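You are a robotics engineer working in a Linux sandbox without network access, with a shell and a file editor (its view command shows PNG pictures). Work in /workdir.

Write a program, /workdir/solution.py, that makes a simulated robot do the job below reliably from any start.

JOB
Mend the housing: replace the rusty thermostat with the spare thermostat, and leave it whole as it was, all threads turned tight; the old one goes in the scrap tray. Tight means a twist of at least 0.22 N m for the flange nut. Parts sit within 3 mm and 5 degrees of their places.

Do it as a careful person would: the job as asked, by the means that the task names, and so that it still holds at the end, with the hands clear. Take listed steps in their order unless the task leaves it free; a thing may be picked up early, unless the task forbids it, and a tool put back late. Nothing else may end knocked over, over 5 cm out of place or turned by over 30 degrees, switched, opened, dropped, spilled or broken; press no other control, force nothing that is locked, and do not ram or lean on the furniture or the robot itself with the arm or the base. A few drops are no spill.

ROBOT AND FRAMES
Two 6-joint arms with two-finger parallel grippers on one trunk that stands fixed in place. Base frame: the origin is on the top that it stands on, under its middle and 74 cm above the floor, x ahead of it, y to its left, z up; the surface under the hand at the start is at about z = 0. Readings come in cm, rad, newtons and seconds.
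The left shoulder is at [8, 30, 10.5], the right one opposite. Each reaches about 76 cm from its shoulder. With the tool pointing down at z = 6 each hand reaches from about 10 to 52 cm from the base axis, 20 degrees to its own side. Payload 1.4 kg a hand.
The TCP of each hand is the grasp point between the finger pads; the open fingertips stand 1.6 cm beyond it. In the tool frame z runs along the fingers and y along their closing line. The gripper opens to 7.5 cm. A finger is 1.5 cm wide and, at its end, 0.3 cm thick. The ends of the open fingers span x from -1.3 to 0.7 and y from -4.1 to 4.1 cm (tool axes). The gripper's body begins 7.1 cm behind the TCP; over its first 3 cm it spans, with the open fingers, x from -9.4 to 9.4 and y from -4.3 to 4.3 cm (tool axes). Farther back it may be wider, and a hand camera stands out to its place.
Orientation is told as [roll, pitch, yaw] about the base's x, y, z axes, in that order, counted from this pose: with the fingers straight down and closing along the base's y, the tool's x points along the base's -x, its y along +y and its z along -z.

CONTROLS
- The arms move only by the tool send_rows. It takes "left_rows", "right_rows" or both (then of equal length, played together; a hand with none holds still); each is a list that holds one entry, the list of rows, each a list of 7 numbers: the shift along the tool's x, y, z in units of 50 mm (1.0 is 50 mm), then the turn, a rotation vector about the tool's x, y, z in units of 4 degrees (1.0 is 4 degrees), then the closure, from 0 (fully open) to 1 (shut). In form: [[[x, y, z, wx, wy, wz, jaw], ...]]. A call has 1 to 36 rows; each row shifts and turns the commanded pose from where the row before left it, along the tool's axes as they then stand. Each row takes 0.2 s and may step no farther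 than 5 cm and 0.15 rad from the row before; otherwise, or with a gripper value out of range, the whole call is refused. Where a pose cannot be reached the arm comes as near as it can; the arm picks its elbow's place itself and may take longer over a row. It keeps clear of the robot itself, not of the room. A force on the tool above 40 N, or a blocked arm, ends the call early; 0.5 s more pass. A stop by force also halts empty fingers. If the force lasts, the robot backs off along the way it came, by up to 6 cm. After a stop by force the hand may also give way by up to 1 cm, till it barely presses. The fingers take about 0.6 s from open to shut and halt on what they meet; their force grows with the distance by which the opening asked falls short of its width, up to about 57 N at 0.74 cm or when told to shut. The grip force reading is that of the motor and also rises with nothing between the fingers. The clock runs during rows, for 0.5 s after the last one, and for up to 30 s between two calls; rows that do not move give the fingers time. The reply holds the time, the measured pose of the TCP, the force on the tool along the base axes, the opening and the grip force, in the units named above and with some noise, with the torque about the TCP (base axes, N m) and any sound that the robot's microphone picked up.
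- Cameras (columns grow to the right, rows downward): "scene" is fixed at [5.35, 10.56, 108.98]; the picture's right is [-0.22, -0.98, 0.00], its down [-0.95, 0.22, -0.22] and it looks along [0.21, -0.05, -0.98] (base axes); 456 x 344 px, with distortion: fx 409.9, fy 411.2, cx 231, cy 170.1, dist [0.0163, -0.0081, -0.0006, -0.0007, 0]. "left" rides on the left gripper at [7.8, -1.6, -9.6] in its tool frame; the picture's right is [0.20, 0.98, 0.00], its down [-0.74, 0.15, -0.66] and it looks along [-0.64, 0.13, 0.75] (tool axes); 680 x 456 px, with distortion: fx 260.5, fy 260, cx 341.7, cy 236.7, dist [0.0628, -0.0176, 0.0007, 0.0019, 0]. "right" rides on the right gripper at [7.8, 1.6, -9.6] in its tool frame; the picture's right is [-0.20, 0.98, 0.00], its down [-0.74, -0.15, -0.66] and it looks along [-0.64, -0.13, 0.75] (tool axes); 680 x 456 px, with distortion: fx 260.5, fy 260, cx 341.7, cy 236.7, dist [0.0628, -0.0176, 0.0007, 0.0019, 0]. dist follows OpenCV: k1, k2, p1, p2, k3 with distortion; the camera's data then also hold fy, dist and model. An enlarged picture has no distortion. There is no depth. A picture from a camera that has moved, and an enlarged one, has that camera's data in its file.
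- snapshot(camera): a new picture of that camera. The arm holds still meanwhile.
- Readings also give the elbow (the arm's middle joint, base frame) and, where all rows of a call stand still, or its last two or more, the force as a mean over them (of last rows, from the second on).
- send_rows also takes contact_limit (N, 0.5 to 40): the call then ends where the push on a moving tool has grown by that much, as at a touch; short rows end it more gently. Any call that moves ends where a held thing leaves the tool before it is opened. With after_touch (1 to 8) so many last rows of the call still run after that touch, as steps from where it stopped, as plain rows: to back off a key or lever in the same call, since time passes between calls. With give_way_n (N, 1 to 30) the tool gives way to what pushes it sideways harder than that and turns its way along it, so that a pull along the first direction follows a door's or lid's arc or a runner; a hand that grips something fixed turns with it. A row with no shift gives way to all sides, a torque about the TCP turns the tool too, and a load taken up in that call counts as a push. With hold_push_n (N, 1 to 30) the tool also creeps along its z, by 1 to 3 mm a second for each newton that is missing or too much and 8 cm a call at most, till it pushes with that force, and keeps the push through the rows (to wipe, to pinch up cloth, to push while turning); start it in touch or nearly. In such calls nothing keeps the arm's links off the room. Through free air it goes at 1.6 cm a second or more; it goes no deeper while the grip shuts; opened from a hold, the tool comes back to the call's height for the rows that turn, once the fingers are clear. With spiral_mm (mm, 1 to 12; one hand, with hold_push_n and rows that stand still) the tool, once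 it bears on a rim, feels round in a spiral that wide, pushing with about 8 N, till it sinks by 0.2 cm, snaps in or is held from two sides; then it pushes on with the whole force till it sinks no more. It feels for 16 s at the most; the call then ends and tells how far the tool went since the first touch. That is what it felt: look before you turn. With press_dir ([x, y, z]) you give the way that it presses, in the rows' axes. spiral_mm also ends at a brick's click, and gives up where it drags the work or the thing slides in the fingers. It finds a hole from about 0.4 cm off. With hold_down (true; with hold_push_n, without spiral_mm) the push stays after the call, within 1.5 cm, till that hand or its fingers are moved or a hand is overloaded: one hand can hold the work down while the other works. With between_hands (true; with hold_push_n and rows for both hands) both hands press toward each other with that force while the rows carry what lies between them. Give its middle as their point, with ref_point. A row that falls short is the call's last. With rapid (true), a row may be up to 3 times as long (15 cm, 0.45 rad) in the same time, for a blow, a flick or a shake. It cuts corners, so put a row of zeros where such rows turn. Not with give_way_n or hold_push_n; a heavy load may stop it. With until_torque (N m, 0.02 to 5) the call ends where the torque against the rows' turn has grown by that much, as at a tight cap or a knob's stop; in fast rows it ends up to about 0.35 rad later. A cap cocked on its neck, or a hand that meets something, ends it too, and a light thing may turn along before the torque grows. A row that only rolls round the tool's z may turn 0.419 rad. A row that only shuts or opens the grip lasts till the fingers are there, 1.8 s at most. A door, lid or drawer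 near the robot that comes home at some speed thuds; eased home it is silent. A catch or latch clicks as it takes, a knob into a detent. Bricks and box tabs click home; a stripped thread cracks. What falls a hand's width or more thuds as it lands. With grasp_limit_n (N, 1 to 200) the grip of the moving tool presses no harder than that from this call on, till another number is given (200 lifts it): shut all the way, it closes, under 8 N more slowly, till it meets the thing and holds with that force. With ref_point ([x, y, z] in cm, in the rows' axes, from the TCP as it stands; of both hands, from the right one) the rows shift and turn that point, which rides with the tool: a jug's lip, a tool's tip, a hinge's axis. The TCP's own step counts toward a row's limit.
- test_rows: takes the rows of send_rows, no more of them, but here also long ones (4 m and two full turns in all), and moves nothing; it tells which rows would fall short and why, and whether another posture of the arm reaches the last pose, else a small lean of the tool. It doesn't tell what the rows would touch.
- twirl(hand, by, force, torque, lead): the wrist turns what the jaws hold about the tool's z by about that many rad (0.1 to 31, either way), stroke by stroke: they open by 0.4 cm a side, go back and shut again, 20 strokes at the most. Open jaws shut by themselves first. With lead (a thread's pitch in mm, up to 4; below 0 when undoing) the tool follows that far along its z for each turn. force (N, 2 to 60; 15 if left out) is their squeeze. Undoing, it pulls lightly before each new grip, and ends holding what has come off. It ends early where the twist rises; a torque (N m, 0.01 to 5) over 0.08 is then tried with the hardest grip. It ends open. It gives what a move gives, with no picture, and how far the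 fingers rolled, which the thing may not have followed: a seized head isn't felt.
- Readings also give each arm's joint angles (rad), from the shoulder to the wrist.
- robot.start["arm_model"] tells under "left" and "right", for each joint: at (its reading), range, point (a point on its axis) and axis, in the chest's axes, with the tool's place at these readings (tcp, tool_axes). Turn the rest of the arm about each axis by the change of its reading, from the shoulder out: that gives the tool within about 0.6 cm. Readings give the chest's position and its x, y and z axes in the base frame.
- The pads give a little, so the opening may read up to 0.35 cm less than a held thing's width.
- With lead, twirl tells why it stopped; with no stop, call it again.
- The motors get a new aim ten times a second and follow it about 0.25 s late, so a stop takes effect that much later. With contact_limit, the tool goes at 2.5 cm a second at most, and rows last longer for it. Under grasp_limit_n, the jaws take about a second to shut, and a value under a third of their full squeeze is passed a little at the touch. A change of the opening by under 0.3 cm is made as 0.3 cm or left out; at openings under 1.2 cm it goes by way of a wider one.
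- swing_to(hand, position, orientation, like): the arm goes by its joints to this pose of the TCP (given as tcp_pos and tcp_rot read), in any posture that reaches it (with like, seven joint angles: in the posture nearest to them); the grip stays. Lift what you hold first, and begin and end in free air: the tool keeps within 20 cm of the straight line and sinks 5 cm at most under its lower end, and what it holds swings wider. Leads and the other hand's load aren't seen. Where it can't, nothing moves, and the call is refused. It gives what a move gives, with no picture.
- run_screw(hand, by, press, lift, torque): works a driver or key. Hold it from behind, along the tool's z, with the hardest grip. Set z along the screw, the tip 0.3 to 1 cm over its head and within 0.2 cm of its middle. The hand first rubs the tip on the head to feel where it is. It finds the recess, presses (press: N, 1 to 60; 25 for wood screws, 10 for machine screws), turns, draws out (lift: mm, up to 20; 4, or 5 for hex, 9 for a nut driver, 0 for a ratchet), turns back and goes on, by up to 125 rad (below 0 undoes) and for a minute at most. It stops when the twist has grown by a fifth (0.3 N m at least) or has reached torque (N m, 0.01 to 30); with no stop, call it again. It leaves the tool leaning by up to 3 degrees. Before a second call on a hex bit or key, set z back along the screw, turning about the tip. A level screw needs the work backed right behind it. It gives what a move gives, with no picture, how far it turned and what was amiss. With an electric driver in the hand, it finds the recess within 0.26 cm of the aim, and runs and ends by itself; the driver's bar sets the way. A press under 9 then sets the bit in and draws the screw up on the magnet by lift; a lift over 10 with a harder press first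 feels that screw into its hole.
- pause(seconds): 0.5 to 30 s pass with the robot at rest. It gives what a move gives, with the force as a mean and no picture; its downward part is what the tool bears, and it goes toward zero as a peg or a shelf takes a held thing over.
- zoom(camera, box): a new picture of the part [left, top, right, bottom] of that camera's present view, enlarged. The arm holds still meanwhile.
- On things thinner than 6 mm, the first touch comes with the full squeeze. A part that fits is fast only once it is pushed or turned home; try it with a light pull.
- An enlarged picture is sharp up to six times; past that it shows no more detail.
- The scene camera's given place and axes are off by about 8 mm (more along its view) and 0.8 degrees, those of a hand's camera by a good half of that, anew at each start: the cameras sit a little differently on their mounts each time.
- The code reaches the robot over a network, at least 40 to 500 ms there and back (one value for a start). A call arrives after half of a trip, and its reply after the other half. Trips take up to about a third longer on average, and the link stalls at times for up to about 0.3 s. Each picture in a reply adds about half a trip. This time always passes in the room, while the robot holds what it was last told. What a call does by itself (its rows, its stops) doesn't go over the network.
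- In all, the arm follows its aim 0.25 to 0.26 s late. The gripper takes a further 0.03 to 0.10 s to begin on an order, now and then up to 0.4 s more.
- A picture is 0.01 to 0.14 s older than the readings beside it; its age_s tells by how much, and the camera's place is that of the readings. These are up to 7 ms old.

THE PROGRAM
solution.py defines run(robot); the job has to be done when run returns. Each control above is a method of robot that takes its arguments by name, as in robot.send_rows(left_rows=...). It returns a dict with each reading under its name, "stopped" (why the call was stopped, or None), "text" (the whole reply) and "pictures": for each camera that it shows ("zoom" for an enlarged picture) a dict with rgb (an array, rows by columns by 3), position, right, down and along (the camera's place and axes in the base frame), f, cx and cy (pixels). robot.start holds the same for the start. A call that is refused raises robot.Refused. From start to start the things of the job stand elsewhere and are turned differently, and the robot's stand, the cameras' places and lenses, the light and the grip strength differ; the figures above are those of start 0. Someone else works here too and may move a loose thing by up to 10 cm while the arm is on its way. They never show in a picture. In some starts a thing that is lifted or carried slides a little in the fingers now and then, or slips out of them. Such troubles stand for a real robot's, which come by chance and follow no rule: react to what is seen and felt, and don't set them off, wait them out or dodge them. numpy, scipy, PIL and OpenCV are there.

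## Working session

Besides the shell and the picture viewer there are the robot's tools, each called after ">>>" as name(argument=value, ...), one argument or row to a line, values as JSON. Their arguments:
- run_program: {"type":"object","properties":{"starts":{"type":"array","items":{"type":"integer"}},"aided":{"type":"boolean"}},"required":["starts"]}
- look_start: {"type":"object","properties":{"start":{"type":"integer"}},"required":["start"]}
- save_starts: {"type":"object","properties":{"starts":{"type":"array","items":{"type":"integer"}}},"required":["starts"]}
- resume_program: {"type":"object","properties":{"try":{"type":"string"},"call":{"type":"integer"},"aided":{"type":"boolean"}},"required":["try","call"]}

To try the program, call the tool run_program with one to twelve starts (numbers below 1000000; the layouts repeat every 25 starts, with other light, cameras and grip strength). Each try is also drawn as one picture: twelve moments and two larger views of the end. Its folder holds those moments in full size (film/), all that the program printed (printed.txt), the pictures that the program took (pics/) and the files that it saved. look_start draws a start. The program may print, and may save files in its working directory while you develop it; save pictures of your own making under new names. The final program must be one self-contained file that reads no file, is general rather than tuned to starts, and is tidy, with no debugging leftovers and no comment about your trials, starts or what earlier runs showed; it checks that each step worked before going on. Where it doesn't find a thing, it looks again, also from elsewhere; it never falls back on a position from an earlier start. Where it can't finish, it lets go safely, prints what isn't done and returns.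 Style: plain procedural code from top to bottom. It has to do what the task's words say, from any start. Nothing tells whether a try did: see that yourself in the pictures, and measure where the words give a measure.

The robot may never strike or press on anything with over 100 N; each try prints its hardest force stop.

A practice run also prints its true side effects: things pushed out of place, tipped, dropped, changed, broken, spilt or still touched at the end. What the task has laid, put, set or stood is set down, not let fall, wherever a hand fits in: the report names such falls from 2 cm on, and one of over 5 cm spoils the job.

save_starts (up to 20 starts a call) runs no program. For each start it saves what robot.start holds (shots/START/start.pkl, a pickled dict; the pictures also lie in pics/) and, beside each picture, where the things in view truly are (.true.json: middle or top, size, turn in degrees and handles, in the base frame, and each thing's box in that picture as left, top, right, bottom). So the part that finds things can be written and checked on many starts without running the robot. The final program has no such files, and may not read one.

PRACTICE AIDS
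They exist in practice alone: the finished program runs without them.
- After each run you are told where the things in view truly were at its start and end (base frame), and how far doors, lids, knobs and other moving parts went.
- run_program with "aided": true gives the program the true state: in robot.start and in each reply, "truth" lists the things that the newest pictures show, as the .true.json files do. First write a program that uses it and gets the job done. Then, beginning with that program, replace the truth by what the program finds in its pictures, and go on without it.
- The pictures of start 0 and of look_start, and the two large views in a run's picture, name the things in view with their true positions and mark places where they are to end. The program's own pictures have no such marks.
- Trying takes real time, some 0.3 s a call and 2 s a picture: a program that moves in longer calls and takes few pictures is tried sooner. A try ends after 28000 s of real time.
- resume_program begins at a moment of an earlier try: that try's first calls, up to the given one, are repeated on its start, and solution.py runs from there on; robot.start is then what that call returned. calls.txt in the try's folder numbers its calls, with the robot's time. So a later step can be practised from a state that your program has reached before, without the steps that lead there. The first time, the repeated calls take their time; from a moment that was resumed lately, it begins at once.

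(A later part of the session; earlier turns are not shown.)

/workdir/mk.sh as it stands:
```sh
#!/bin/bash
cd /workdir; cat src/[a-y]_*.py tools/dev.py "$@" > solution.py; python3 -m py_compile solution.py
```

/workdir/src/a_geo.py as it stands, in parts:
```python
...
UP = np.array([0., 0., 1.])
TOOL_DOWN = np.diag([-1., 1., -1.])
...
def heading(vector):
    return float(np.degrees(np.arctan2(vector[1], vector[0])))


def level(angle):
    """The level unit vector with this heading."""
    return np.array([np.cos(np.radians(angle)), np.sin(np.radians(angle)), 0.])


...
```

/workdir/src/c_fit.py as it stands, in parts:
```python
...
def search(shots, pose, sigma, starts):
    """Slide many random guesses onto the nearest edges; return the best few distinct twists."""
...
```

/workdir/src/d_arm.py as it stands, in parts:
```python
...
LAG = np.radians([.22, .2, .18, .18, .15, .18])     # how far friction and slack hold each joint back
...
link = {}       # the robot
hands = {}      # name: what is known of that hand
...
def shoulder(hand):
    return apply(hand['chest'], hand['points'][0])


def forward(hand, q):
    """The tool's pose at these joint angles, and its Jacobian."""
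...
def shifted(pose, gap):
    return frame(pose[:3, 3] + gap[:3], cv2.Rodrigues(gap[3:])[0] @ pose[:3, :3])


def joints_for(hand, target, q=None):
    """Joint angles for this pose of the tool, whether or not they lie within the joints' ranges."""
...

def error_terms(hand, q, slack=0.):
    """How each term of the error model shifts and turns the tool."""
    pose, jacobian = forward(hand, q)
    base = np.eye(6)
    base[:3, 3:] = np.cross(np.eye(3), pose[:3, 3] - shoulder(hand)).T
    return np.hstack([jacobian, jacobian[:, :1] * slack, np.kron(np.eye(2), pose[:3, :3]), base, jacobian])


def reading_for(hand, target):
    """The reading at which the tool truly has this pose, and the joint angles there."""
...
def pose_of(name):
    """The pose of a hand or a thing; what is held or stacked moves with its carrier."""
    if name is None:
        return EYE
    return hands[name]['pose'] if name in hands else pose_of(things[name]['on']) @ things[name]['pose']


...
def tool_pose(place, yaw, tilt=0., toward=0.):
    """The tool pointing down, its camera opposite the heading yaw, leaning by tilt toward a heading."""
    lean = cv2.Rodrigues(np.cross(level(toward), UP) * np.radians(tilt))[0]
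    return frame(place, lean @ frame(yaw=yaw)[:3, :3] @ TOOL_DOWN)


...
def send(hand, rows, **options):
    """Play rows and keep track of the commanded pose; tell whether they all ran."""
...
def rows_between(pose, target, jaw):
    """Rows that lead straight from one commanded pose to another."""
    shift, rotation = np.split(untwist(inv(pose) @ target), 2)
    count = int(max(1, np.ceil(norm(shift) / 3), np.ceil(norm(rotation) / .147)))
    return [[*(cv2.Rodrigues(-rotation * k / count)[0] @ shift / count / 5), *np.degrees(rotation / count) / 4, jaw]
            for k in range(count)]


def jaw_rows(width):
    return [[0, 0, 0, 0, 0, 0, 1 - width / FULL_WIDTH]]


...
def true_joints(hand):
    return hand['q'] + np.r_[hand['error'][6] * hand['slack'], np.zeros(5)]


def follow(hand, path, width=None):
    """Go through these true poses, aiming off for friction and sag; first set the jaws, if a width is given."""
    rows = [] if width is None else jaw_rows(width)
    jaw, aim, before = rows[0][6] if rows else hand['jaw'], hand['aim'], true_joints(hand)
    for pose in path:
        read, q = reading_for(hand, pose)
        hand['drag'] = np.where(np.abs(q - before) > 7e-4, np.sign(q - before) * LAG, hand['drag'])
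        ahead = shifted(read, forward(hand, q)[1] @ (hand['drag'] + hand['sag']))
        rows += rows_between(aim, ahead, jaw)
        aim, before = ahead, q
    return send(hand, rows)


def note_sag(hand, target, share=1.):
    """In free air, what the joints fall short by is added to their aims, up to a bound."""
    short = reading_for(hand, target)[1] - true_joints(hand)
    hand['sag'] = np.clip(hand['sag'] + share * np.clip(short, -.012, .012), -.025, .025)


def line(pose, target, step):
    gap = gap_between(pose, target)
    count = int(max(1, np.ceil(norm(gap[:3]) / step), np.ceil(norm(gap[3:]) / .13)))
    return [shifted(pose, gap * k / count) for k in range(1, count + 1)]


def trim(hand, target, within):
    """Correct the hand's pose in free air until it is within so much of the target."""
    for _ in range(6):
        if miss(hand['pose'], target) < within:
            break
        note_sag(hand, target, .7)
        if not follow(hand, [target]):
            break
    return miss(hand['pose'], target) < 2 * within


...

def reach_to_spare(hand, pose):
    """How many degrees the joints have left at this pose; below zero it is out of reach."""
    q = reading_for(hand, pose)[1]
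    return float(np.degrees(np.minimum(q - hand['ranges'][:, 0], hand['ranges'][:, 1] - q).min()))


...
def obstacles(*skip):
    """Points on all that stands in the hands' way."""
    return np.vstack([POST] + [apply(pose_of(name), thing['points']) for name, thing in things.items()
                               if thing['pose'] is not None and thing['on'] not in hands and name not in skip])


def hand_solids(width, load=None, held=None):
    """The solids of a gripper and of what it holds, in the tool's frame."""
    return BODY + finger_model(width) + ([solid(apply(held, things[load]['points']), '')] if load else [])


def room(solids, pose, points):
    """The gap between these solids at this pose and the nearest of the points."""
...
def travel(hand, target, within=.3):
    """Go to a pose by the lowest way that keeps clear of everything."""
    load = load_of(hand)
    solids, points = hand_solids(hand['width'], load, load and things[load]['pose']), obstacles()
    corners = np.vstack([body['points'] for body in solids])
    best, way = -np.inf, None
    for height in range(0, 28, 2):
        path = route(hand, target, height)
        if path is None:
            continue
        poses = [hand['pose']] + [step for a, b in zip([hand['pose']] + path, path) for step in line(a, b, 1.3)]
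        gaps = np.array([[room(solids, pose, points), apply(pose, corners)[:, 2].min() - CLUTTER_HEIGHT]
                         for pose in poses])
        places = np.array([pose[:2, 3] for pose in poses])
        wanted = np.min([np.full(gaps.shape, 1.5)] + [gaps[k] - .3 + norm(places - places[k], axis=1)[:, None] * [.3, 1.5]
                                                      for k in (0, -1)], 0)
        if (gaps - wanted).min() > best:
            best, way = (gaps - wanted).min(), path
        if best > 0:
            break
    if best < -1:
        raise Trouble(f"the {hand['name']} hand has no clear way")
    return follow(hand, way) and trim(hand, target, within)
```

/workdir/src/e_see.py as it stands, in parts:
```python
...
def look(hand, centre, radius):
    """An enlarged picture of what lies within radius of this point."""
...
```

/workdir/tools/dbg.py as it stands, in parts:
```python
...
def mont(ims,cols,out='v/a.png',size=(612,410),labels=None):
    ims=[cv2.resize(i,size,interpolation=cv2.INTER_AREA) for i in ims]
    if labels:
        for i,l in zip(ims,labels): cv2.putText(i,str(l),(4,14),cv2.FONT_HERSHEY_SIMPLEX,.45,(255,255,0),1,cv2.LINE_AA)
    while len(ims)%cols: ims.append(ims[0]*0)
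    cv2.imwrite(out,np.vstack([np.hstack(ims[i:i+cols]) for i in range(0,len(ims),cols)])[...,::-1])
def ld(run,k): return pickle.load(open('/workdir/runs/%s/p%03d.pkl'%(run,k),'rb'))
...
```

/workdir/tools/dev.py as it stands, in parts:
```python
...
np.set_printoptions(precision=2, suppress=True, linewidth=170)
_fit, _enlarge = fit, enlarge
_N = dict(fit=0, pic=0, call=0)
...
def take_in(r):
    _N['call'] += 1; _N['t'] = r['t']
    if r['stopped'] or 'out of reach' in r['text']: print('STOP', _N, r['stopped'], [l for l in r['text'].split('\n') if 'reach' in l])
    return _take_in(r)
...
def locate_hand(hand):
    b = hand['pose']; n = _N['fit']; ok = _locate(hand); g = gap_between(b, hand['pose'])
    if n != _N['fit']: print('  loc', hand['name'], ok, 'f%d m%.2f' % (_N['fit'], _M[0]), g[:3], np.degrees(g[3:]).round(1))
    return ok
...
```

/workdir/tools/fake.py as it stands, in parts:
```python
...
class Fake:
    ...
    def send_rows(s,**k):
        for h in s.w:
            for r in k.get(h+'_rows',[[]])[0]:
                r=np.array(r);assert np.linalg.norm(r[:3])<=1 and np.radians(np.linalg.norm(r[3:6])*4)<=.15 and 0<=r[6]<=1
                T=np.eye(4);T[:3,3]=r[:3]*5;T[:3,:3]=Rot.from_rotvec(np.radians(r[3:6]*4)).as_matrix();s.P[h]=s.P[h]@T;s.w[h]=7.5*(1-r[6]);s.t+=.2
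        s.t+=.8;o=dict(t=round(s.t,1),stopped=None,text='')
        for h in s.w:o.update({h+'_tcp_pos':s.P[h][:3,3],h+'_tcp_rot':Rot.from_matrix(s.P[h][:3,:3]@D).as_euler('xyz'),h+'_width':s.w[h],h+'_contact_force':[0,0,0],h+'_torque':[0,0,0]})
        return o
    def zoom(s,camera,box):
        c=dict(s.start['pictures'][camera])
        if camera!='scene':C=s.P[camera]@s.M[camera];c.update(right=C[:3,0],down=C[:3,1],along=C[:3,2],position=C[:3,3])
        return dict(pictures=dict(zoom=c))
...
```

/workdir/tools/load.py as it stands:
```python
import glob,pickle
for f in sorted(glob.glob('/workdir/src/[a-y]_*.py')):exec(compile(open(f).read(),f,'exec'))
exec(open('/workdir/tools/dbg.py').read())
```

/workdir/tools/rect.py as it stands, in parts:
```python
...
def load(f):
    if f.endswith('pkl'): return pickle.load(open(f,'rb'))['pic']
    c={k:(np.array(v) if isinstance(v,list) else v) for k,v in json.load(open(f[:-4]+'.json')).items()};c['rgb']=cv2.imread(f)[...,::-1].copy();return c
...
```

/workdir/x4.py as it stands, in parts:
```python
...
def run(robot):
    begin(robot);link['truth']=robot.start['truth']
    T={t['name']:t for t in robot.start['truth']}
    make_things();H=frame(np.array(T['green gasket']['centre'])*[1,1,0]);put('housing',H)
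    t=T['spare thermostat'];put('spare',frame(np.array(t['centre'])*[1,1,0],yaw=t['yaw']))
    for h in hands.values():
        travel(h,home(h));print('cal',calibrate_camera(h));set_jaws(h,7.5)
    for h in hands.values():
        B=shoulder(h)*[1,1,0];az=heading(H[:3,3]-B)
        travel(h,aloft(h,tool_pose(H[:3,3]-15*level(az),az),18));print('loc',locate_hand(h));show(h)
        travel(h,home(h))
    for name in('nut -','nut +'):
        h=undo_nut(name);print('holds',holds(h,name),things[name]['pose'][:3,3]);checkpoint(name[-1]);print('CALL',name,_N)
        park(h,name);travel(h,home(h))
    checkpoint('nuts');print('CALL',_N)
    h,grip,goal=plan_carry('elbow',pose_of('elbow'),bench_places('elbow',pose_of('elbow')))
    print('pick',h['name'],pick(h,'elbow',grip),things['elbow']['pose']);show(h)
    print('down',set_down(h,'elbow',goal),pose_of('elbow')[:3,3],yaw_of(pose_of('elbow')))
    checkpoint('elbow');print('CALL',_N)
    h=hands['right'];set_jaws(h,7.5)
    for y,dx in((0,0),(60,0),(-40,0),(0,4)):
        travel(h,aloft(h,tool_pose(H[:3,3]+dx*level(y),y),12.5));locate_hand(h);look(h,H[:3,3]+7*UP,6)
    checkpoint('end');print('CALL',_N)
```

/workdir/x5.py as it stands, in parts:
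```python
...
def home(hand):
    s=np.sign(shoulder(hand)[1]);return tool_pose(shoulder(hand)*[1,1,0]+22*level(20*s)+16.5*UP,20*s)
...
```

```bash
cd /workdir && ls runs/015_start0/pics | tail -20; cat tools/mont.py tools/dbg.py tools/ba.py tools/model2.py
```

```text
631_zoom.json
631_zoom.png
632_zoom.json
632_zoom.png
636_zoom.json
636_zoom.png
637_zoom.json
637_zoom.png
639_zoom.json
639_zoom.png
640_zoom.json
640_zoom.png
642_zoom.json
642_zoom.png
643_zoom.json
643_zoom.png
646_zoom.json
646_zoom.png
647_zoom.json
647_zoom.png
import sys
from PIL import Image, ImageDraw
# usage: mont.py out cols scale files...
out,cols,sc=sys.argv[1],int(sys.argv[2]),float(sys.argv[3])
ims=[Image.open(f).convert('RGB') for f in sys.argv[4:]]
ims=[i.resize((int(i.width*sc),int(i.height*sc)),Image.LANCZOS) for i in ims]
w=max(i.width for i in ims);h=max(i.height for i in ims)
M=Image.new('RGB',(w*cols,h*((len(ims)+cols-1)//cols)))
for k,i in enumerate(ims):
    M.paste(i,(w*(k%cols),h*(k//cols)))
    ImageDraw.Draw(M).text((w*(k%cols)+2,h*(k//cols)+2),'/'.join(sys.argv[4+k].split('/')[-3:]).replace('pics/',''),fill=(255,255,0))
M.save(out)
import pickle,sys,glob,json
sys.path.insert(0,'/workdir')
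def draw(view,parts,others=(),s=1,gap=5,im=None,col=(255,0,0)):
    if im is None: im=cv2.resize((255*(view['rgb']/255.)**.75).astype('u1'),None,fx=s,fy=s,interpolation=cv2.INTER_CUBIC)
    P,_=outline(view,parts,others,gap)
    for u,v in (project(view,P)+.5)*s-.5: cv2.circle(im,(int(u*16),int(v*16)),10,col,-1,cv2.LINE_AA,4)
    return im
def mont(ims,cols,out='v/a.png',size=(612,410),labels=None):
    ims=[cv2.resize(i,size,interpolation=cv2.INTER_AREA) for i in ims]
    if labels:
        for i,l in zip(ims,labels): cv2.putText(i,str(l),(4,14),cv2.FONT_HERSHEY_SIMPLEX,.45,(255,255,0),1,cv2.LINE_AA)
    while len(ims)%cols: ims.append(ims[0]*0)
    cv2.imwrite(out,np.vstack([np.hstack(ims[i:i+cols]) for i in range(0,len(ims),cols)])[...,::-1])
def ld(run,k): return pickle.load(open('/workdir/runs/%s/p%03d.pkl'%(run,k),'rb'))
def tcp(r,h): return frame(r[h+'_tcp_pos'],Rotation.from_euler('xyz',r[h+'_tcp_rot']).as_matrix()@TOOL_DOWN)
np.set_printoptions(precision=2,suppress=True,linewidth=170)
from geo import *
def grads(cam,sig=.9):
    if 'g' not in cam:
        im=cv2.GaussianBlur(np.sqrt(cam['rgb'].astype('f4')/255),(0,0),sig)
        cam['g']=(cv2.Sobel(im,-1,1,0,ksize=1)/2,cv2.Sobel(im,-1,0,1,ksize=1)/2)
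    return cam['g']
def measure(cam,X,L):
    uv,n=normals(cam,X);gx,gy=grads(cam);t=np.arange(-L-1,L+1.1,.5)
    P=uv[:,None]+n[:,None]*t[None,:,None];tg=np.c_[n[:,1],-n[:,0]];a=0;b=0
    for k in(-2,0,2):
        a=a+sample(gx,P+k*tg[:,None])/3;b=b+sample(gy,P+k*tg[:,None])/3
    s=np.linalg.norm(a*n[:,None,:1]+b*n[:,None,1:],axis=2);o=np.linalg.norm(a*tg[:,None,:1]+b*tg[:,None,1:],axis=2)
    pk=(s[:,1:-1]>=s[:,:-2])&(s[:,1:-1]>s[:,2:])&(s[:,1:-1]>2.5*o[:,1:-1])&(s[:,1:-1]>.008)
    sc=pk*np.minimum(s[:,1:-1],.05)**.7*np.exp(-.5*(t[1:-1]/(L/1.8))**2);k=sc.argmax(1)+1;i=np.arange(len(k))
    d=t[k]+.25*(s[i,k-1]-s[i,k+1])/(s[i,k-1]-2*s[i,k]+s[i,k+1]-1e-9)
    return uv+n*d[:,None],n,(sc.max(1)>0)*np.minimum(s[i,k]/.03,1)
def shift_search(cam,X,L):
    uv,n=normals(cam,X);gx,gy=grads(cam);best=None
    g=np.arange(-L,L+1,2.);sh=np.array([(a,b) for a in g for b in g]);k=np.random.RandomState(0).permutation(len(uv))[:400];uv=uv[k];n=n[k]
    P=uv[:,None]+sh[None];a=sample(gx,P);b=sample(gy,P)
    s=np.linalg.norm(a*n[:,None,:1]+b*n[:,None,1:],axis=2)-np.linalg.norm(a*n[:,None,1:]-b*n[:,None,:1],axis=2)
    s=np.clip(s,-.02,.03).mean(0).reshape(len(g),-1);s=cv2.GaussianBlur(s,(0,0),1.2)
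    return sh[s.argmax()]
def fit_pose(cam,parts,Tc,Ls=(16,12,9,6,4,3,2,2),use=None,extra=()):
    """Tc: camera pose in world, parts in world"""
    for L in Ls:
        X=outline(cam,[(s,inv(Tc)@T) for s,T in parts]+list(extra));X=X[X[:,6]<len(parts)] if use is None else X[np.isin(X[:,6],use)]
        q,n,w=measure(cam,X,L);P=X[:,:3];x=np.zeros(6)
        for it in range(4):
            Q=apply(twist(x),P);uv=project(cam,Q);r=((q-uv)*n).sum(1)
            a=np.c_[n,-(n*Q[:,:2]).sum(1)/Q[:,2]]*cam['f']/Q[:,2:];J=np.c_[a,np.cross(Q,a)]
            ww=w/(1+(r/(L/3))**2);x=x+np.linalg.solve((J.T*ww)@J+np.diag([1,1,1,400,400,400])*L*L,(J.T*ww)@r)
        Tc=Tc@inv(twist(x))
    return Tc,float((w*(np.abs(r)<1)).sum()/len(w))
def bundle(views,build,par,free,Ls=(4,3,2,2),verbose=True):
    """views: dicts cam,Tc,(fixed),extra ; build(par,view)-> list of ([(V,colour,drawn)],T)"""
    for L in Ls:
        nf=len(free);Hh=np.eye(nf)*5;g=np.zeros(nf);keep=[];tot=[];cache={}
        for v in views:
            key=v.get('key',0)
            if key not in cache:
                raw=build(par,v);dr=[]
                for k in free:
                    p2=dict(par);p2[k]+=1e-3;dr.append(build(p2,v))
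                cache[key]=raw,dr,[([solid(*s) for s in ss],T) for ss,T in raw]
            raw,dr,parts=cache[key];cam=v['cam'];Ti=inv(v['Tc'])
            X=outline(cam,[(s,Ti@T) for s,T in parts]+v.get('extra',[]),4);X=X[X[:,6]<len(parts)]
            if 'use' in v:X=X[np.isin(X[:,6],v['use'])]
            q,n,w=measure(cam,X,L);Q=X[:,:3];r=((q-project(cam,Q))*n).sum(1)
            a=np.c_[n,-(n*Q[:,:2]).sum(1)/Q[:,2]]*cam['f']/Q[:,2:];Jc=np.c_[a,np.cross(Q,a)];Jp=np.zeros((len(X),nf))
            for i,j in np.unique(X[:,6:8],axis=0).astype(int):
                m=np.flatnonzero((X[:,6]==i)&(X[:,7]==j));ia,ib=X[m,8].astype(int),X[m,9].astype(int);t=X[m,10:11]
                V0=apply(Ti@raw[i][1],raw[i][0][j][0])
                for k in range(nf):
                    dV=(apply(Ti@dr[k][i][1],dr[k][i][0][j][0])-V0)/1e-3
                    Jp[m,k]=((dV[ia]*(1-t)+dV[ib]*t)*a[m]).sum(1)
            ww=w/(1+(r/(L/3))**2);pr=v.get('prior');A=(Jc.T*ww)@Jc+np.diag([1,1,1,400,400,400])*(1e9 if v.get('fixed') else 1);B=(Jc.T*ww)@Jp;gc=(Jc.T*ww)@r
            if pr is not None:
                A=A+np.diag(pr[1]);gc=gc+pr[1]*untwist(inv(pr[0])@v['Tc'])
            Ai=inv(A);Hh+=(Jp.T*ww)@Jp-B.T@Ai@B;g+=(Jp.T*ww)@r-B.T@Ai@gc;keep.append((Ai,B,gc));v['q']=(w*(np.abs(r)<1)).sum()/max(len(w),1);tot.append(v['q'])
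        dp=np.linalg.solve(Hh,g) if nf else np.zeros(0)
        for k,d in zip(free,dp):par[k]+=d
        for v,(Ai,B,gc) in zip(views,keep):v['Tc']=v['Tc']@inv(twist(Ai@(gc-B@dp)))
        if verbose:print('L',L,'q',np.round(np.mean(tot),3))
    if verbose:print({k:round(float(par[k]),3) for k in par})
from geo import *
DOWN=np.diag([-1.,1,-1])
FP=dict(x0=.7,zt=1.0,xt=-.3,t0=.2,t0b=.2,h1=2.7,t1=.7,t1b=.5,x1=-2.7,h2=7.,t2=2.4,t2b=1.8,x2=-6.5,gap=0.,x0b=.7,xi=.7,xi2=.7,g2=0.3,g2b=.3,g1=0.)
def fingers(p,w):
    out=[]
    for s in(1,-1):
        zt=p['zt'];y=w/2+p['gap']
        a=[(p['x0'],0,zt),(p['x0'],p['t0'],zt),(p['xt'],p['t0b'],zt),(p['xt'],0,zt)]
        b=[(p['xi'],p['g1'],zt-p['h1']),(p['x0'],p['t1'],zt-p['h1']),(p['x1'],p['t1b'],zt-p['h1']),(p['x1'],p['g1'],zt-p['h1'])]
        c=[(p['xi2'],p['g2'],zt-p['h2']),(p['x0b'],p['t2'],zt-p['h2']),(p['x2'],p['t2b'],zt-p['h2']),(p['x2'],p['g2b'],zt-p['h2'])]
        for V in(a+b,b+c):
            V=np.array(V,float);V[:,1]=s*(V[:,1]+y);out.append((V,'dark'))
    return out
def tcp(r,h): return frame(r[h+'_tcp_pos'],Rot.from_euler('xyz',r[h+'_tcp_rot']).as_matrix()@DOWN)
```

```bash
cd /workdir && cat > t13.py <<'EOF'
exec(open('tools/load.py').read())
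ims=[]
for run,ks in(('015_start0',(61,63,65,67)),('015_start22',(61,63))):
    for k in ks:
        d=ld(run,k);ims.append((255*(cv2.imdecode(d['png'],1)/255.)**.75).astype('u1'));print(ims[-1].shape)
mont(ims,2,size=(680,456))
EOF
python3 t13.py
```

```text
(455, 680, 3)
(455, 680, 3)
(455, 680, 3)
(455, 680, 3)
(455, 680, 3)
(455, 680, 3)
```

View /workdir/v/a.png

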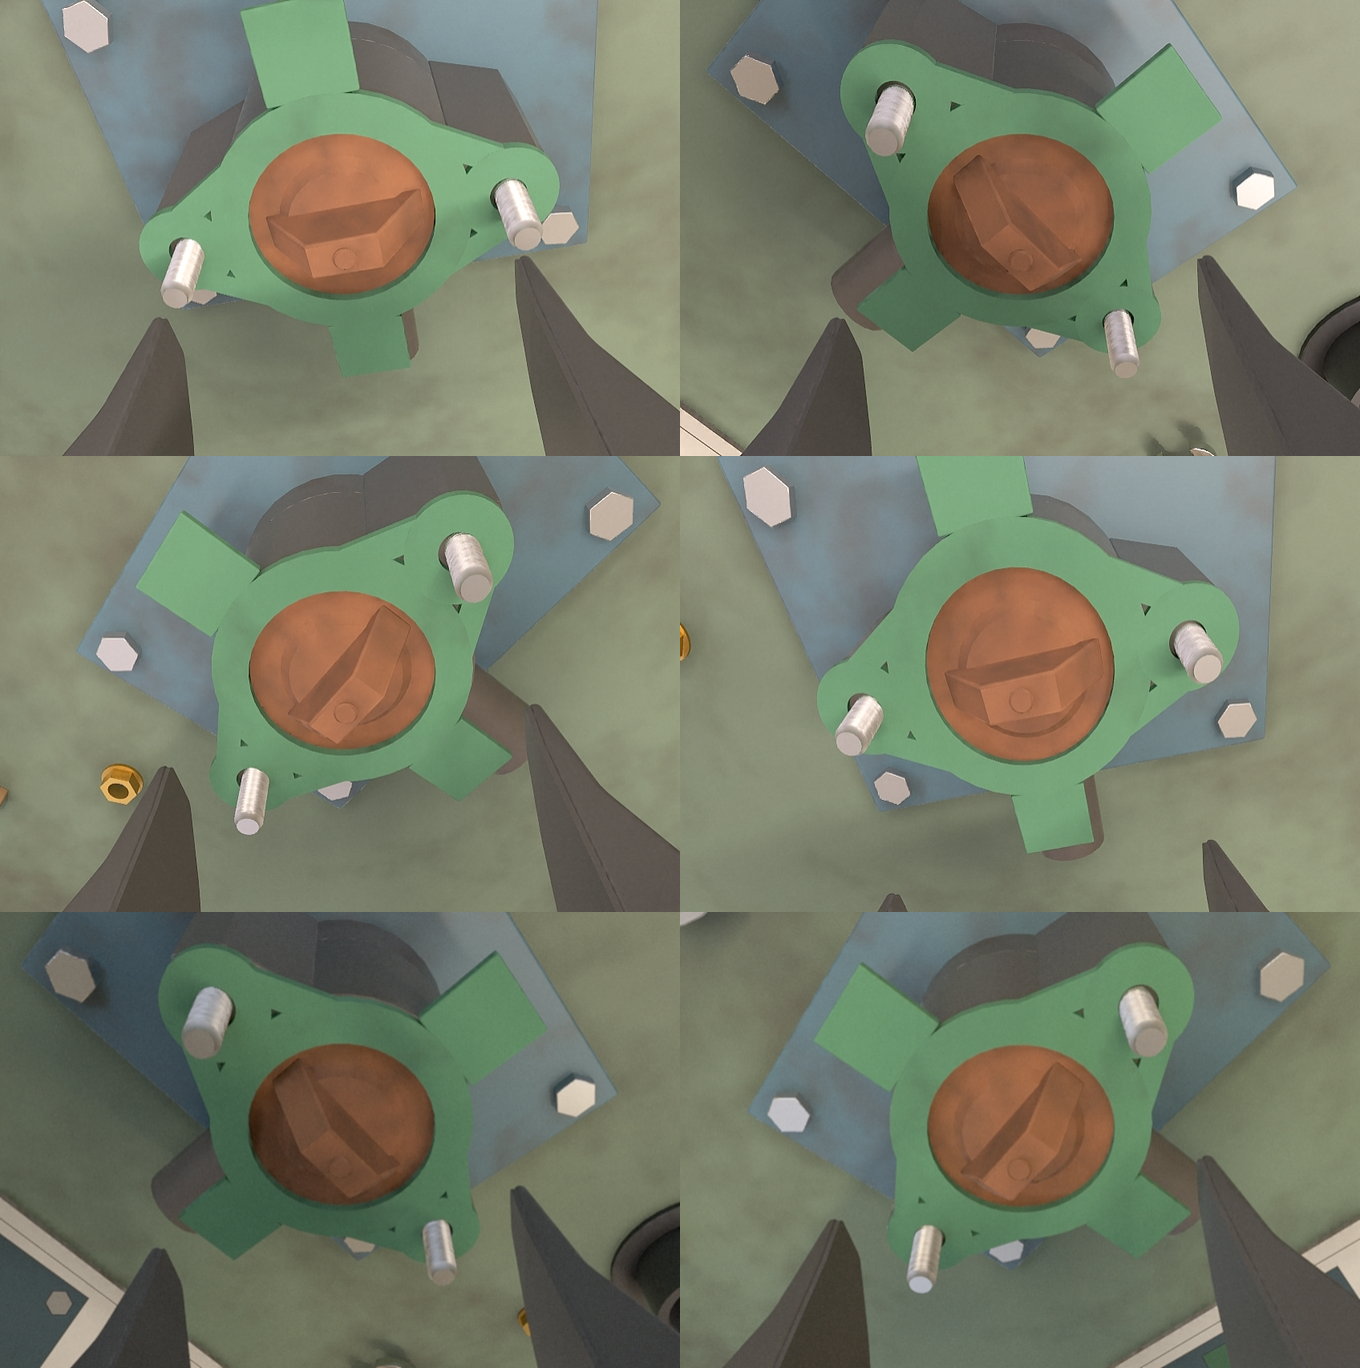

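```bash
cd /workdir && python3 - <<'EOF'
s=open('src/d_arm.py').read()
a=s.index("def follow(");b=s.index("def note_sag")
s=s[:a]+'''def aim_for(hand, pose, before):
    """What to command for a true pose, aiming off for friction and sag, and the joint angles there."""
    read, q = reading_for(hand, pose)
    hand['drag'] = np.where(np.abs(q - before) > 7e-4, np.sign(q - before) * LAG, hand['drag'])
    return shifted(read, forward(hand, q)[1] @ (hand['drag'] + hand['sag'])), q


def follow(hand, path, width=None, **options):
    """Go through these true poses; first set the jaws, if a width is given."""
    rows = [] if width is None else jaw_rows(width)
    jaw, aim, q = rows[0][6] if rows else hand['jaw'], hand['aim'], true_joints(hand)
    for pose in path:
        ahead, q = aim_for(hand, pose, q)
        rows += rows_between(aim, ahead, jaw)
        aim = ahead
    return send(hand, rows, **options)


def step_to(hand, pose):
    """Go to a near pose by the joints. Rows add up small errors in the commanded pose; this clears them."""
    aim, q = aim_for(hand, pose, true_joints(hand))
    if joint_margin(hand, joints_for(hand, aim, q)) > 1:
        try:
            reply = take_in(link['robot'].swing_to(
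                hand=hand['name'], position=aim[:3, 3].tolist(), like=np.insert(q, 2, 0).tolist(),
                orientation=Rotation.from_matrix(aim[:3, :3] @ TOOL_DOWN).as_euler('xyz').tolist()))
            hand['aim'] = hand['read'] if reply['stopped'] else aim
            return not reply['stopped']
        except link['robot'].Refused:
            pass
    return follow(hand, line(hand['pose'], pose, 1.))


'''+s[b:]
s=s.replace("        if not follow(hand, [target]):\n            break","        if not step_to(hand, target):\n            break")
s=s.replace('''def reach_to_spare(hand, pose):
    """How many degrees the joints have left at this pose; below zero it is out of reach."""
    q = reading_for(hand, pose)[1]
    return float(np.degrees(np.minimum(q - hand['ranges'][:, 0], hand['ranges'][:, 1] - q).min()))
''','''def reach_to_spare(hand, pose):
    """How many degrees the joints have left at this pose; below zero it is out of reach."""
    return joint_margin(hand, reading_for(hand, pose)[1])
''')
s=s.replace('''def error_terms(''','''def joint_margin(hand, q):
    return float(np.degrees(np.minimum(q - hand['ranges'][:, 0], hand['ranges'][:, 1] - q).min()))


def error_terms(''',1)
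s=s.replace("    return follow(hand, way) and trim(hand, target, within)","    return follow(hand, way) and step_to(hand, target) and trim(hand, target, within)")
open('src/d_arm.py','w').write(s)

s=open('tools/dev.py').read()
s=s.replace("_fit, _enlarge = fit, enlarge","""say = print
def print(*a, **k):
    with open('log.txt', 'a') as f: say(*a, file=f, **k)
_fit, _enlarge = fit, enlarge""")
open('tools/dev.py','w').write(s)
s=open('tools/fake.py').read()
s=s.replace("    def zoom(","""    def swing_to(s,hand,position,orientation,like=None):
        P=np.eye(4);P[:3,3]=position;P[:3,:3]=Rot.from_euler('xyz',orientation).as_matrix()@D;s.P[hand]=P
        return s.send_rows()
    def zoom(""")
open('tools/fake.py','w').write(s)

s=open('x4.py').read()
head=s[:s.index("    for name in('nut -','nut +'):")]
open('x5.py','w').write(head+'''    h=hands['right'];S=pose_of('spare')
    def views(h,c,r,z,yaws,tilts,back=0):
        for y in yaws:
            for t in tilts:
                p=tool_pose(c*[1,1,0]+z*UP-back*level(y),y,t,y)
                if reach_to_spare(h,p)>2 and room(hand_solids(7.5),p,obstacles())>1.5:
                    try:travel(h,p,1.)
                    except Trouble:continue
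                    locate_hand(h);look(h,c,r);print('view',c,y,t,_N)
    az=heading(S[:3,3]-shoulder(h))
    views(h,S[:3,3]+2.5*UP,4,7.5,az+np.array([-90,-45,0,45,90]),(0,),-1)
    views(h,S[:3,3]+2.5*UP,4,7.5,az+np.array([-45,0,45]),(25,),4)
    views(h,H[:3,3]+(-8,-20,.6),5,6,(-60,0,60),(0,),0)
    views(h,H[:3,3]+(-8,-20,.6),5,6,(0,),(25,),3)
    travel(h,home(h));h=hands['left'];c=np.array(T['scrap tray']['centre'])
    views(h,c,9,8,(-80,-20,40),(0,),0)
    views(h,H[:3,3]+(-5,18,2),5,7,(-80,-20),(0,),0)
''')
EOF
./mk.sh x5.py && python3 tools/fake.py 3 && tail -20 /tmp/fake/log.txt; rm -f /tmp/fake/*
```

```text
cal 0.8
cal 0.8
loc True
 [-7.78 13.   18.05] yaw -58.8 tilt 11.8 F [0 0 0] T [0 0 0] w 7.5 fit 0 pic 7
loc True
 [-13.4   -6.74  18.03] yaw 26.7 tilt 7.8 F [0 0 0] T [0 0 0] w 7.5 fit 0 pic 8
view [14.8 -3.4  2.5] -18.2926154267672 0 {'fit': 0, 'pic': 10, 'call': 32, 't': 38.4}
view [14.8 -3.4  2.5] 26.7073845732328 0 {'fit': 0, 'pic': 12, 'call': 36, 't': 41.4}
view [14.8 -3.4  2.5] 71.7073845732328 0 {'fit': 0, 'pic': 13, 'call': 39, 't': 44.4}
view [14.8 -3.4  2.5] 71.7073845732328 25 {'fit': 0, 'pic': 14, 'call': 42, 't': 47.0}
view [14.8 -3.4  2.5] 116.7073845732328 25 {'fit': 0, 'pic': 15, 'call': 45, 't': 50.2}
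view [ 26.  -36.    0.6] -60 0 {'fit': 0, 'pic': 16, 'call': 48, 't': 58.2}
view [ 26.  -36.    0.6] 0 0 {'fit': 0, 'pic': 17, 'call': 51, 't': 62.0}
view [ 26.  -36.    0.6] 60 0 {'fit': 0, 'pic': 19, 'call': 55, 't': 65.8}
view [ 26.  -36.    0.6] 0 25 {'fit': 0, 'pic': 21, 'call': 59, 't': 69.6}
view [27.6 22.2  1.1] -80 0 {'fit': 0, 'pic': 23, 'call': 65, 't': 77.0}
view [27.6 22.2  1.1] -20 0 {'fit': 0, 'pic': 24, 'call': 68, 't': 80.4}
view [27.6 22.2  1.1] 40 0 {'fit': 0, 'pic': 25, 'call': 71, 't': 83.8}
view [29.  2.  2.] -80 0 {'fit': 0, 'pic': 27, 'call': 75, 't': 88.8}
view [29.  2.  2.] -20 0 {'fit': 0, 'pic': 29, 'call': 79, 't': 92.2}
```

>>> run_program(
  starts=[24,2],
  aided=true,
)

```text
start 24: the program ran to its end; ended at 116 s after 92 calls; force stops 0; side effects: none; picture: runs/019_start24/film.png
truly, at the start (base frame, cm): spare thermostat middle [20.8, -12.2, 2.5], turned 144.0 degrees; green gasket middle [34.0, -21.0, 6.8], turned -90.0 degrees; outlet elbow middle [35.1, -21.0, 10.9], turned -90.0 degrees; flange nut middle [34.0, -16.7, 8.2], turned -90.0 degrees; flange nut middle [34.0, -25.3, 8.2], turned -90.0 degrees; scrap top [25.3, 16.2, 0.4], turned -85.0 degrees; scrap tray middle [25.3, 16.2, 1.1], turned -85.0 degrees; spanner rest middle [40.4, 6.1, 0.6], turned -96.0 degrees; bench spanner middle [40.4, 6.1, 1.4], turned -96.0 degrees; leaflet middle [62.9, -14.8, 13.3], turned -100.0 degrees; thermostat holder middle [29.0, -3.0, 1.7], turned -90.0 degrees
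truly, at the end (base frame, cm): spare thermostat middle [20.8, -12.2, 2.5], turned 144.0 degrees; green gasket middle [34.0, -21.0, 6.8], turned -90.0 degrees; outlet elbow middle [35.1, -21.0, 10.9], turned -90.0 degrees; flange nut middle [34.0, -16.7, 8.2], turned -90.0 degrees; flange nut middle [34.0, -25.3, 8.2], turned -90.0 degrees; thermostat holder middle [29.0, -3.0, 1.7], turned -90.0 degrees; bench spanner middle [40.4, 6.1, 1.4], turned -96.0 degrees; spanner rest middle [40.4, 6.1, 0.6], turned -96.0 degrees; gasket rest middle [26.0, -41.0, 0.6], turned -90.0 degrees; scrap tray middle [25.3, 16.2, 1.1], turned -85.0 degrees; leaflet middle [62.9, -14.8, 13.3], turned -100.0 degrees

start 2: the program ran to its end; ended at 121 s after 85 calls; force stops 0; side effects: none; picture: runs/019_start2/film.png
truly, at the start (base frame, cm): spare thermostat middle [31.8, -0.8, 2.5], turned -5.0 degrees; green gasket middle [34.0, -11.0, 6.8], turned -90.0 degrees; outlet elbow middle [35.1, -11.0, 10.9], turned -90.0 degrees; flange nut middle [34.0, -6.7, 8.2], turned -90.0 degrees; flange nut middle [34.0, -15.3, 8.2], turned -90.0 degrees; scrap tray middle [27.9, 21.6, 1.1], turned -123.0 degrees; gasket rest middle [26.0, -31.0, 0.6], turned -90.0 degrees; spanner rest middle [40.9, 14.2, 0.6], turned -78.0 degrees; bench spanner middle [40.9, 14.2, 1.4], turned -78.0 degrees; leaflet middle [62.0, -18.9, 13.3], turned -79.0 degrees; thermostat holder middle [29.0, 7.0, 1.7], turned -90.0 degrees
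truly, at the end (base frame, cm): spare thermostat middle [31.8, -0.8, 2.5], turned -5.0 degrees; green gasket middle [34.0, -11.0, 6.8], turned -90.0 degrees; outlet elbow middle [35.1, -11.0, 10.9], turned -90.0 degrees; flange nut middle [34.0, -6.7, 8.2], turned -90.0 degrees; flange nut middle [34.0, -15.3, 8.2], turned -90.0 degrees; scrap top [27.9, 21.6, 0.4], turned -123.0 degrees; thermostat holder middle [29.0, 7.0, 1.7], turned -90.0 degrees; bench spanner middle [40.9, 14.2, 1.4], turned -78.0 degrees; spanner rest middle [40.9, 14.2, 0.6], turned -78.0 degrees; scrap tray middle [27.9, 21.6, 1.1], turned -123.0 degrees; gasket rest middle [26.0, -31.0, 0.6], turned -90.0 degrees; leaflet middle [62.0, -18.9, 13.3], turned -79.0 degrees
```

```bash
cd /workdir && grep -h "view\|STOP" runs/019_start24/log.txt runs/019_start2/log.txt | cut -c1-100; cat > t13.py <<'EOF'
exec(open('tools/load.py').read())
import re
ims=[];L=[]
for run in ('019_start24',):
    for l in open('runs/%s/log.txt'%run):
        if l.startswith('view'):
            k=int(re.search(r"'pic': (\d+)",l).group(1));d=ld(run,k);ims.append((255*(cv2.imdecode(d['png'],1)/255.)**.75).astype('u1'));L.append(k)
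mont(ims[:18],3,size=(510,342),labels=L)
EOF
python3 t13.py
```

```text
view [ 20.8 -12.2   2.5] -39.707337176854615 0 {'fit': 5, 'pic': 10, 'call': 32, 't': 42.4}
view [ 20.8 -12.2   2.5] 5.292662823145385 0 {'fit': 6, 'pic': 12, 'call': 36, 't': 46.2}
view [ 20.8 -12.2   2.5] 50.292662823145385 0 {'fit': 7, 'pic': 14, 'call': 40, 't': 49.8}
view [ 20.8 -12.2   2.5] 95.29266282314538 0 {'fit': 7, 'pic': 15, 'call': 43, 't': 53.4}
view [ 20.8 -12.2   2.5] 140.29266282314538 0 {'fit': 7, 'pic': 16, 'call': 46, 't': 56.5}
view [ 20.8 -12.2   2.5] 5.292662823145385 25 {'fit': 8, 'pic': 18, 'call': 50, 't': 62.9}
view [ 20.8 -12.2   2.5] 50.292662823145385 25 {'fit': 9, 'pic': 20, 'call': 54, 't': 67.0}
STOP {'fit': 9, 'pic': 20, 'call': 55, 't': 68.5} None ["right hand out of reach, approached as far 
view [ 20.8 -12.2   2.5] 95.29266282314538 25 {'fit': 9, 'pic': 21, 'call': 57, 't': 69.8}
view [ 26.  -41.    0.6] -60 0 {'fit': 9, 'pic': 22, 'call': 60, 't': 77.5}
view [ 26.  -41.    0.6] 0 0 {'fit': 9, 'pic': 23, 'call': 63, 't': 81.5}
view [ 26.  -41.    0.6] 60 0 {'fit': 10, 'pic': 25, 'call': 67, 't': 85.6}
view [ 26.  -41.    0.6] 0 25 {'fit': 11, 'pic': 27, 'call': 71, 't': 90.3}
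view [25.3 16.2  1.1] -80 0 {'fit': 12, 'pic': 29, 'call': 77, 't': 98.4}
view [25.3 16.2  1.1] -20 0 {'fit': 12, 'pic': 30, 'call': 80, 't': 102.3}
view [25.3 16.2  1.1] 40 0 {'fit': 12, 'pic': 31, 'call': 83, 't': 105.9}
view [29. -3.  2.] -80 0 {'fit': 13, 'pic': 33, 'call': 87, 't': 111.1}
view [29. -3.  2.] -20 0 {'fit': 14, 'pic': 35, 'call': 91, 't': 115.2}
view [31.8 -0.8  2.5] 48.56790461539963 0 {'fit': 5, 'pic': 10, 'call': 32, 't': 48.0}
view [31.8 -0.8  2.5] 3.5679046153996268 25 {'fit': 6, 'pic': 12, 'call': 36, 't': 53.9}
view [ 26.  -31.    0.6] -60 0 {'fit': 6, 'pic': 13, 'call': 39, 't': 63.5}
view [ 26.  -31.    0.6] 0 0 {'fit': 6, 'pic': 14, 'call': 42, 't': 68.0}
view [ 26.  -31.    0.6] 60 0 {'fit': 7, 'pic': 16, 'call': 46, 't': 72.5}
STOP {'fit': 7, 'pic': 16, 'call': 47, 't': 76.3} None ["right hand out of reach, approached as far 
view [ 26.  -31.    0.6] 0 25 {'fit': 8, 'pic': 18, 'call': 56, 't': 89.4}
STOP {'fit': 8, 'pic': 18, 'call': 57, 't': 92.8} None ['right hand out of reach, approached as far 
view [27.9 21.6  1.1] -80 0 {'fit': 9, 'pic': 20, 'call': 64, 't': 100.7}
view [27.9 21.6  1.1] -20 0 {'fit': 9, 'pic': 21, 'call': 67, 't': 105.3}
view [27.9 21.6  1.1] 40 0 {'fit': 9, 'pic': 22, 'call': 70, 't': 109.4}
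view [29.  7.  2.] -80 0 {'fit': 10, 'pic': 24, 'call': 74, 't': 115.1}
view [29.  7.  2.] -20 0 {'fit': 11, 'pic': 26, 'call': 78, 't': 119.9}
```

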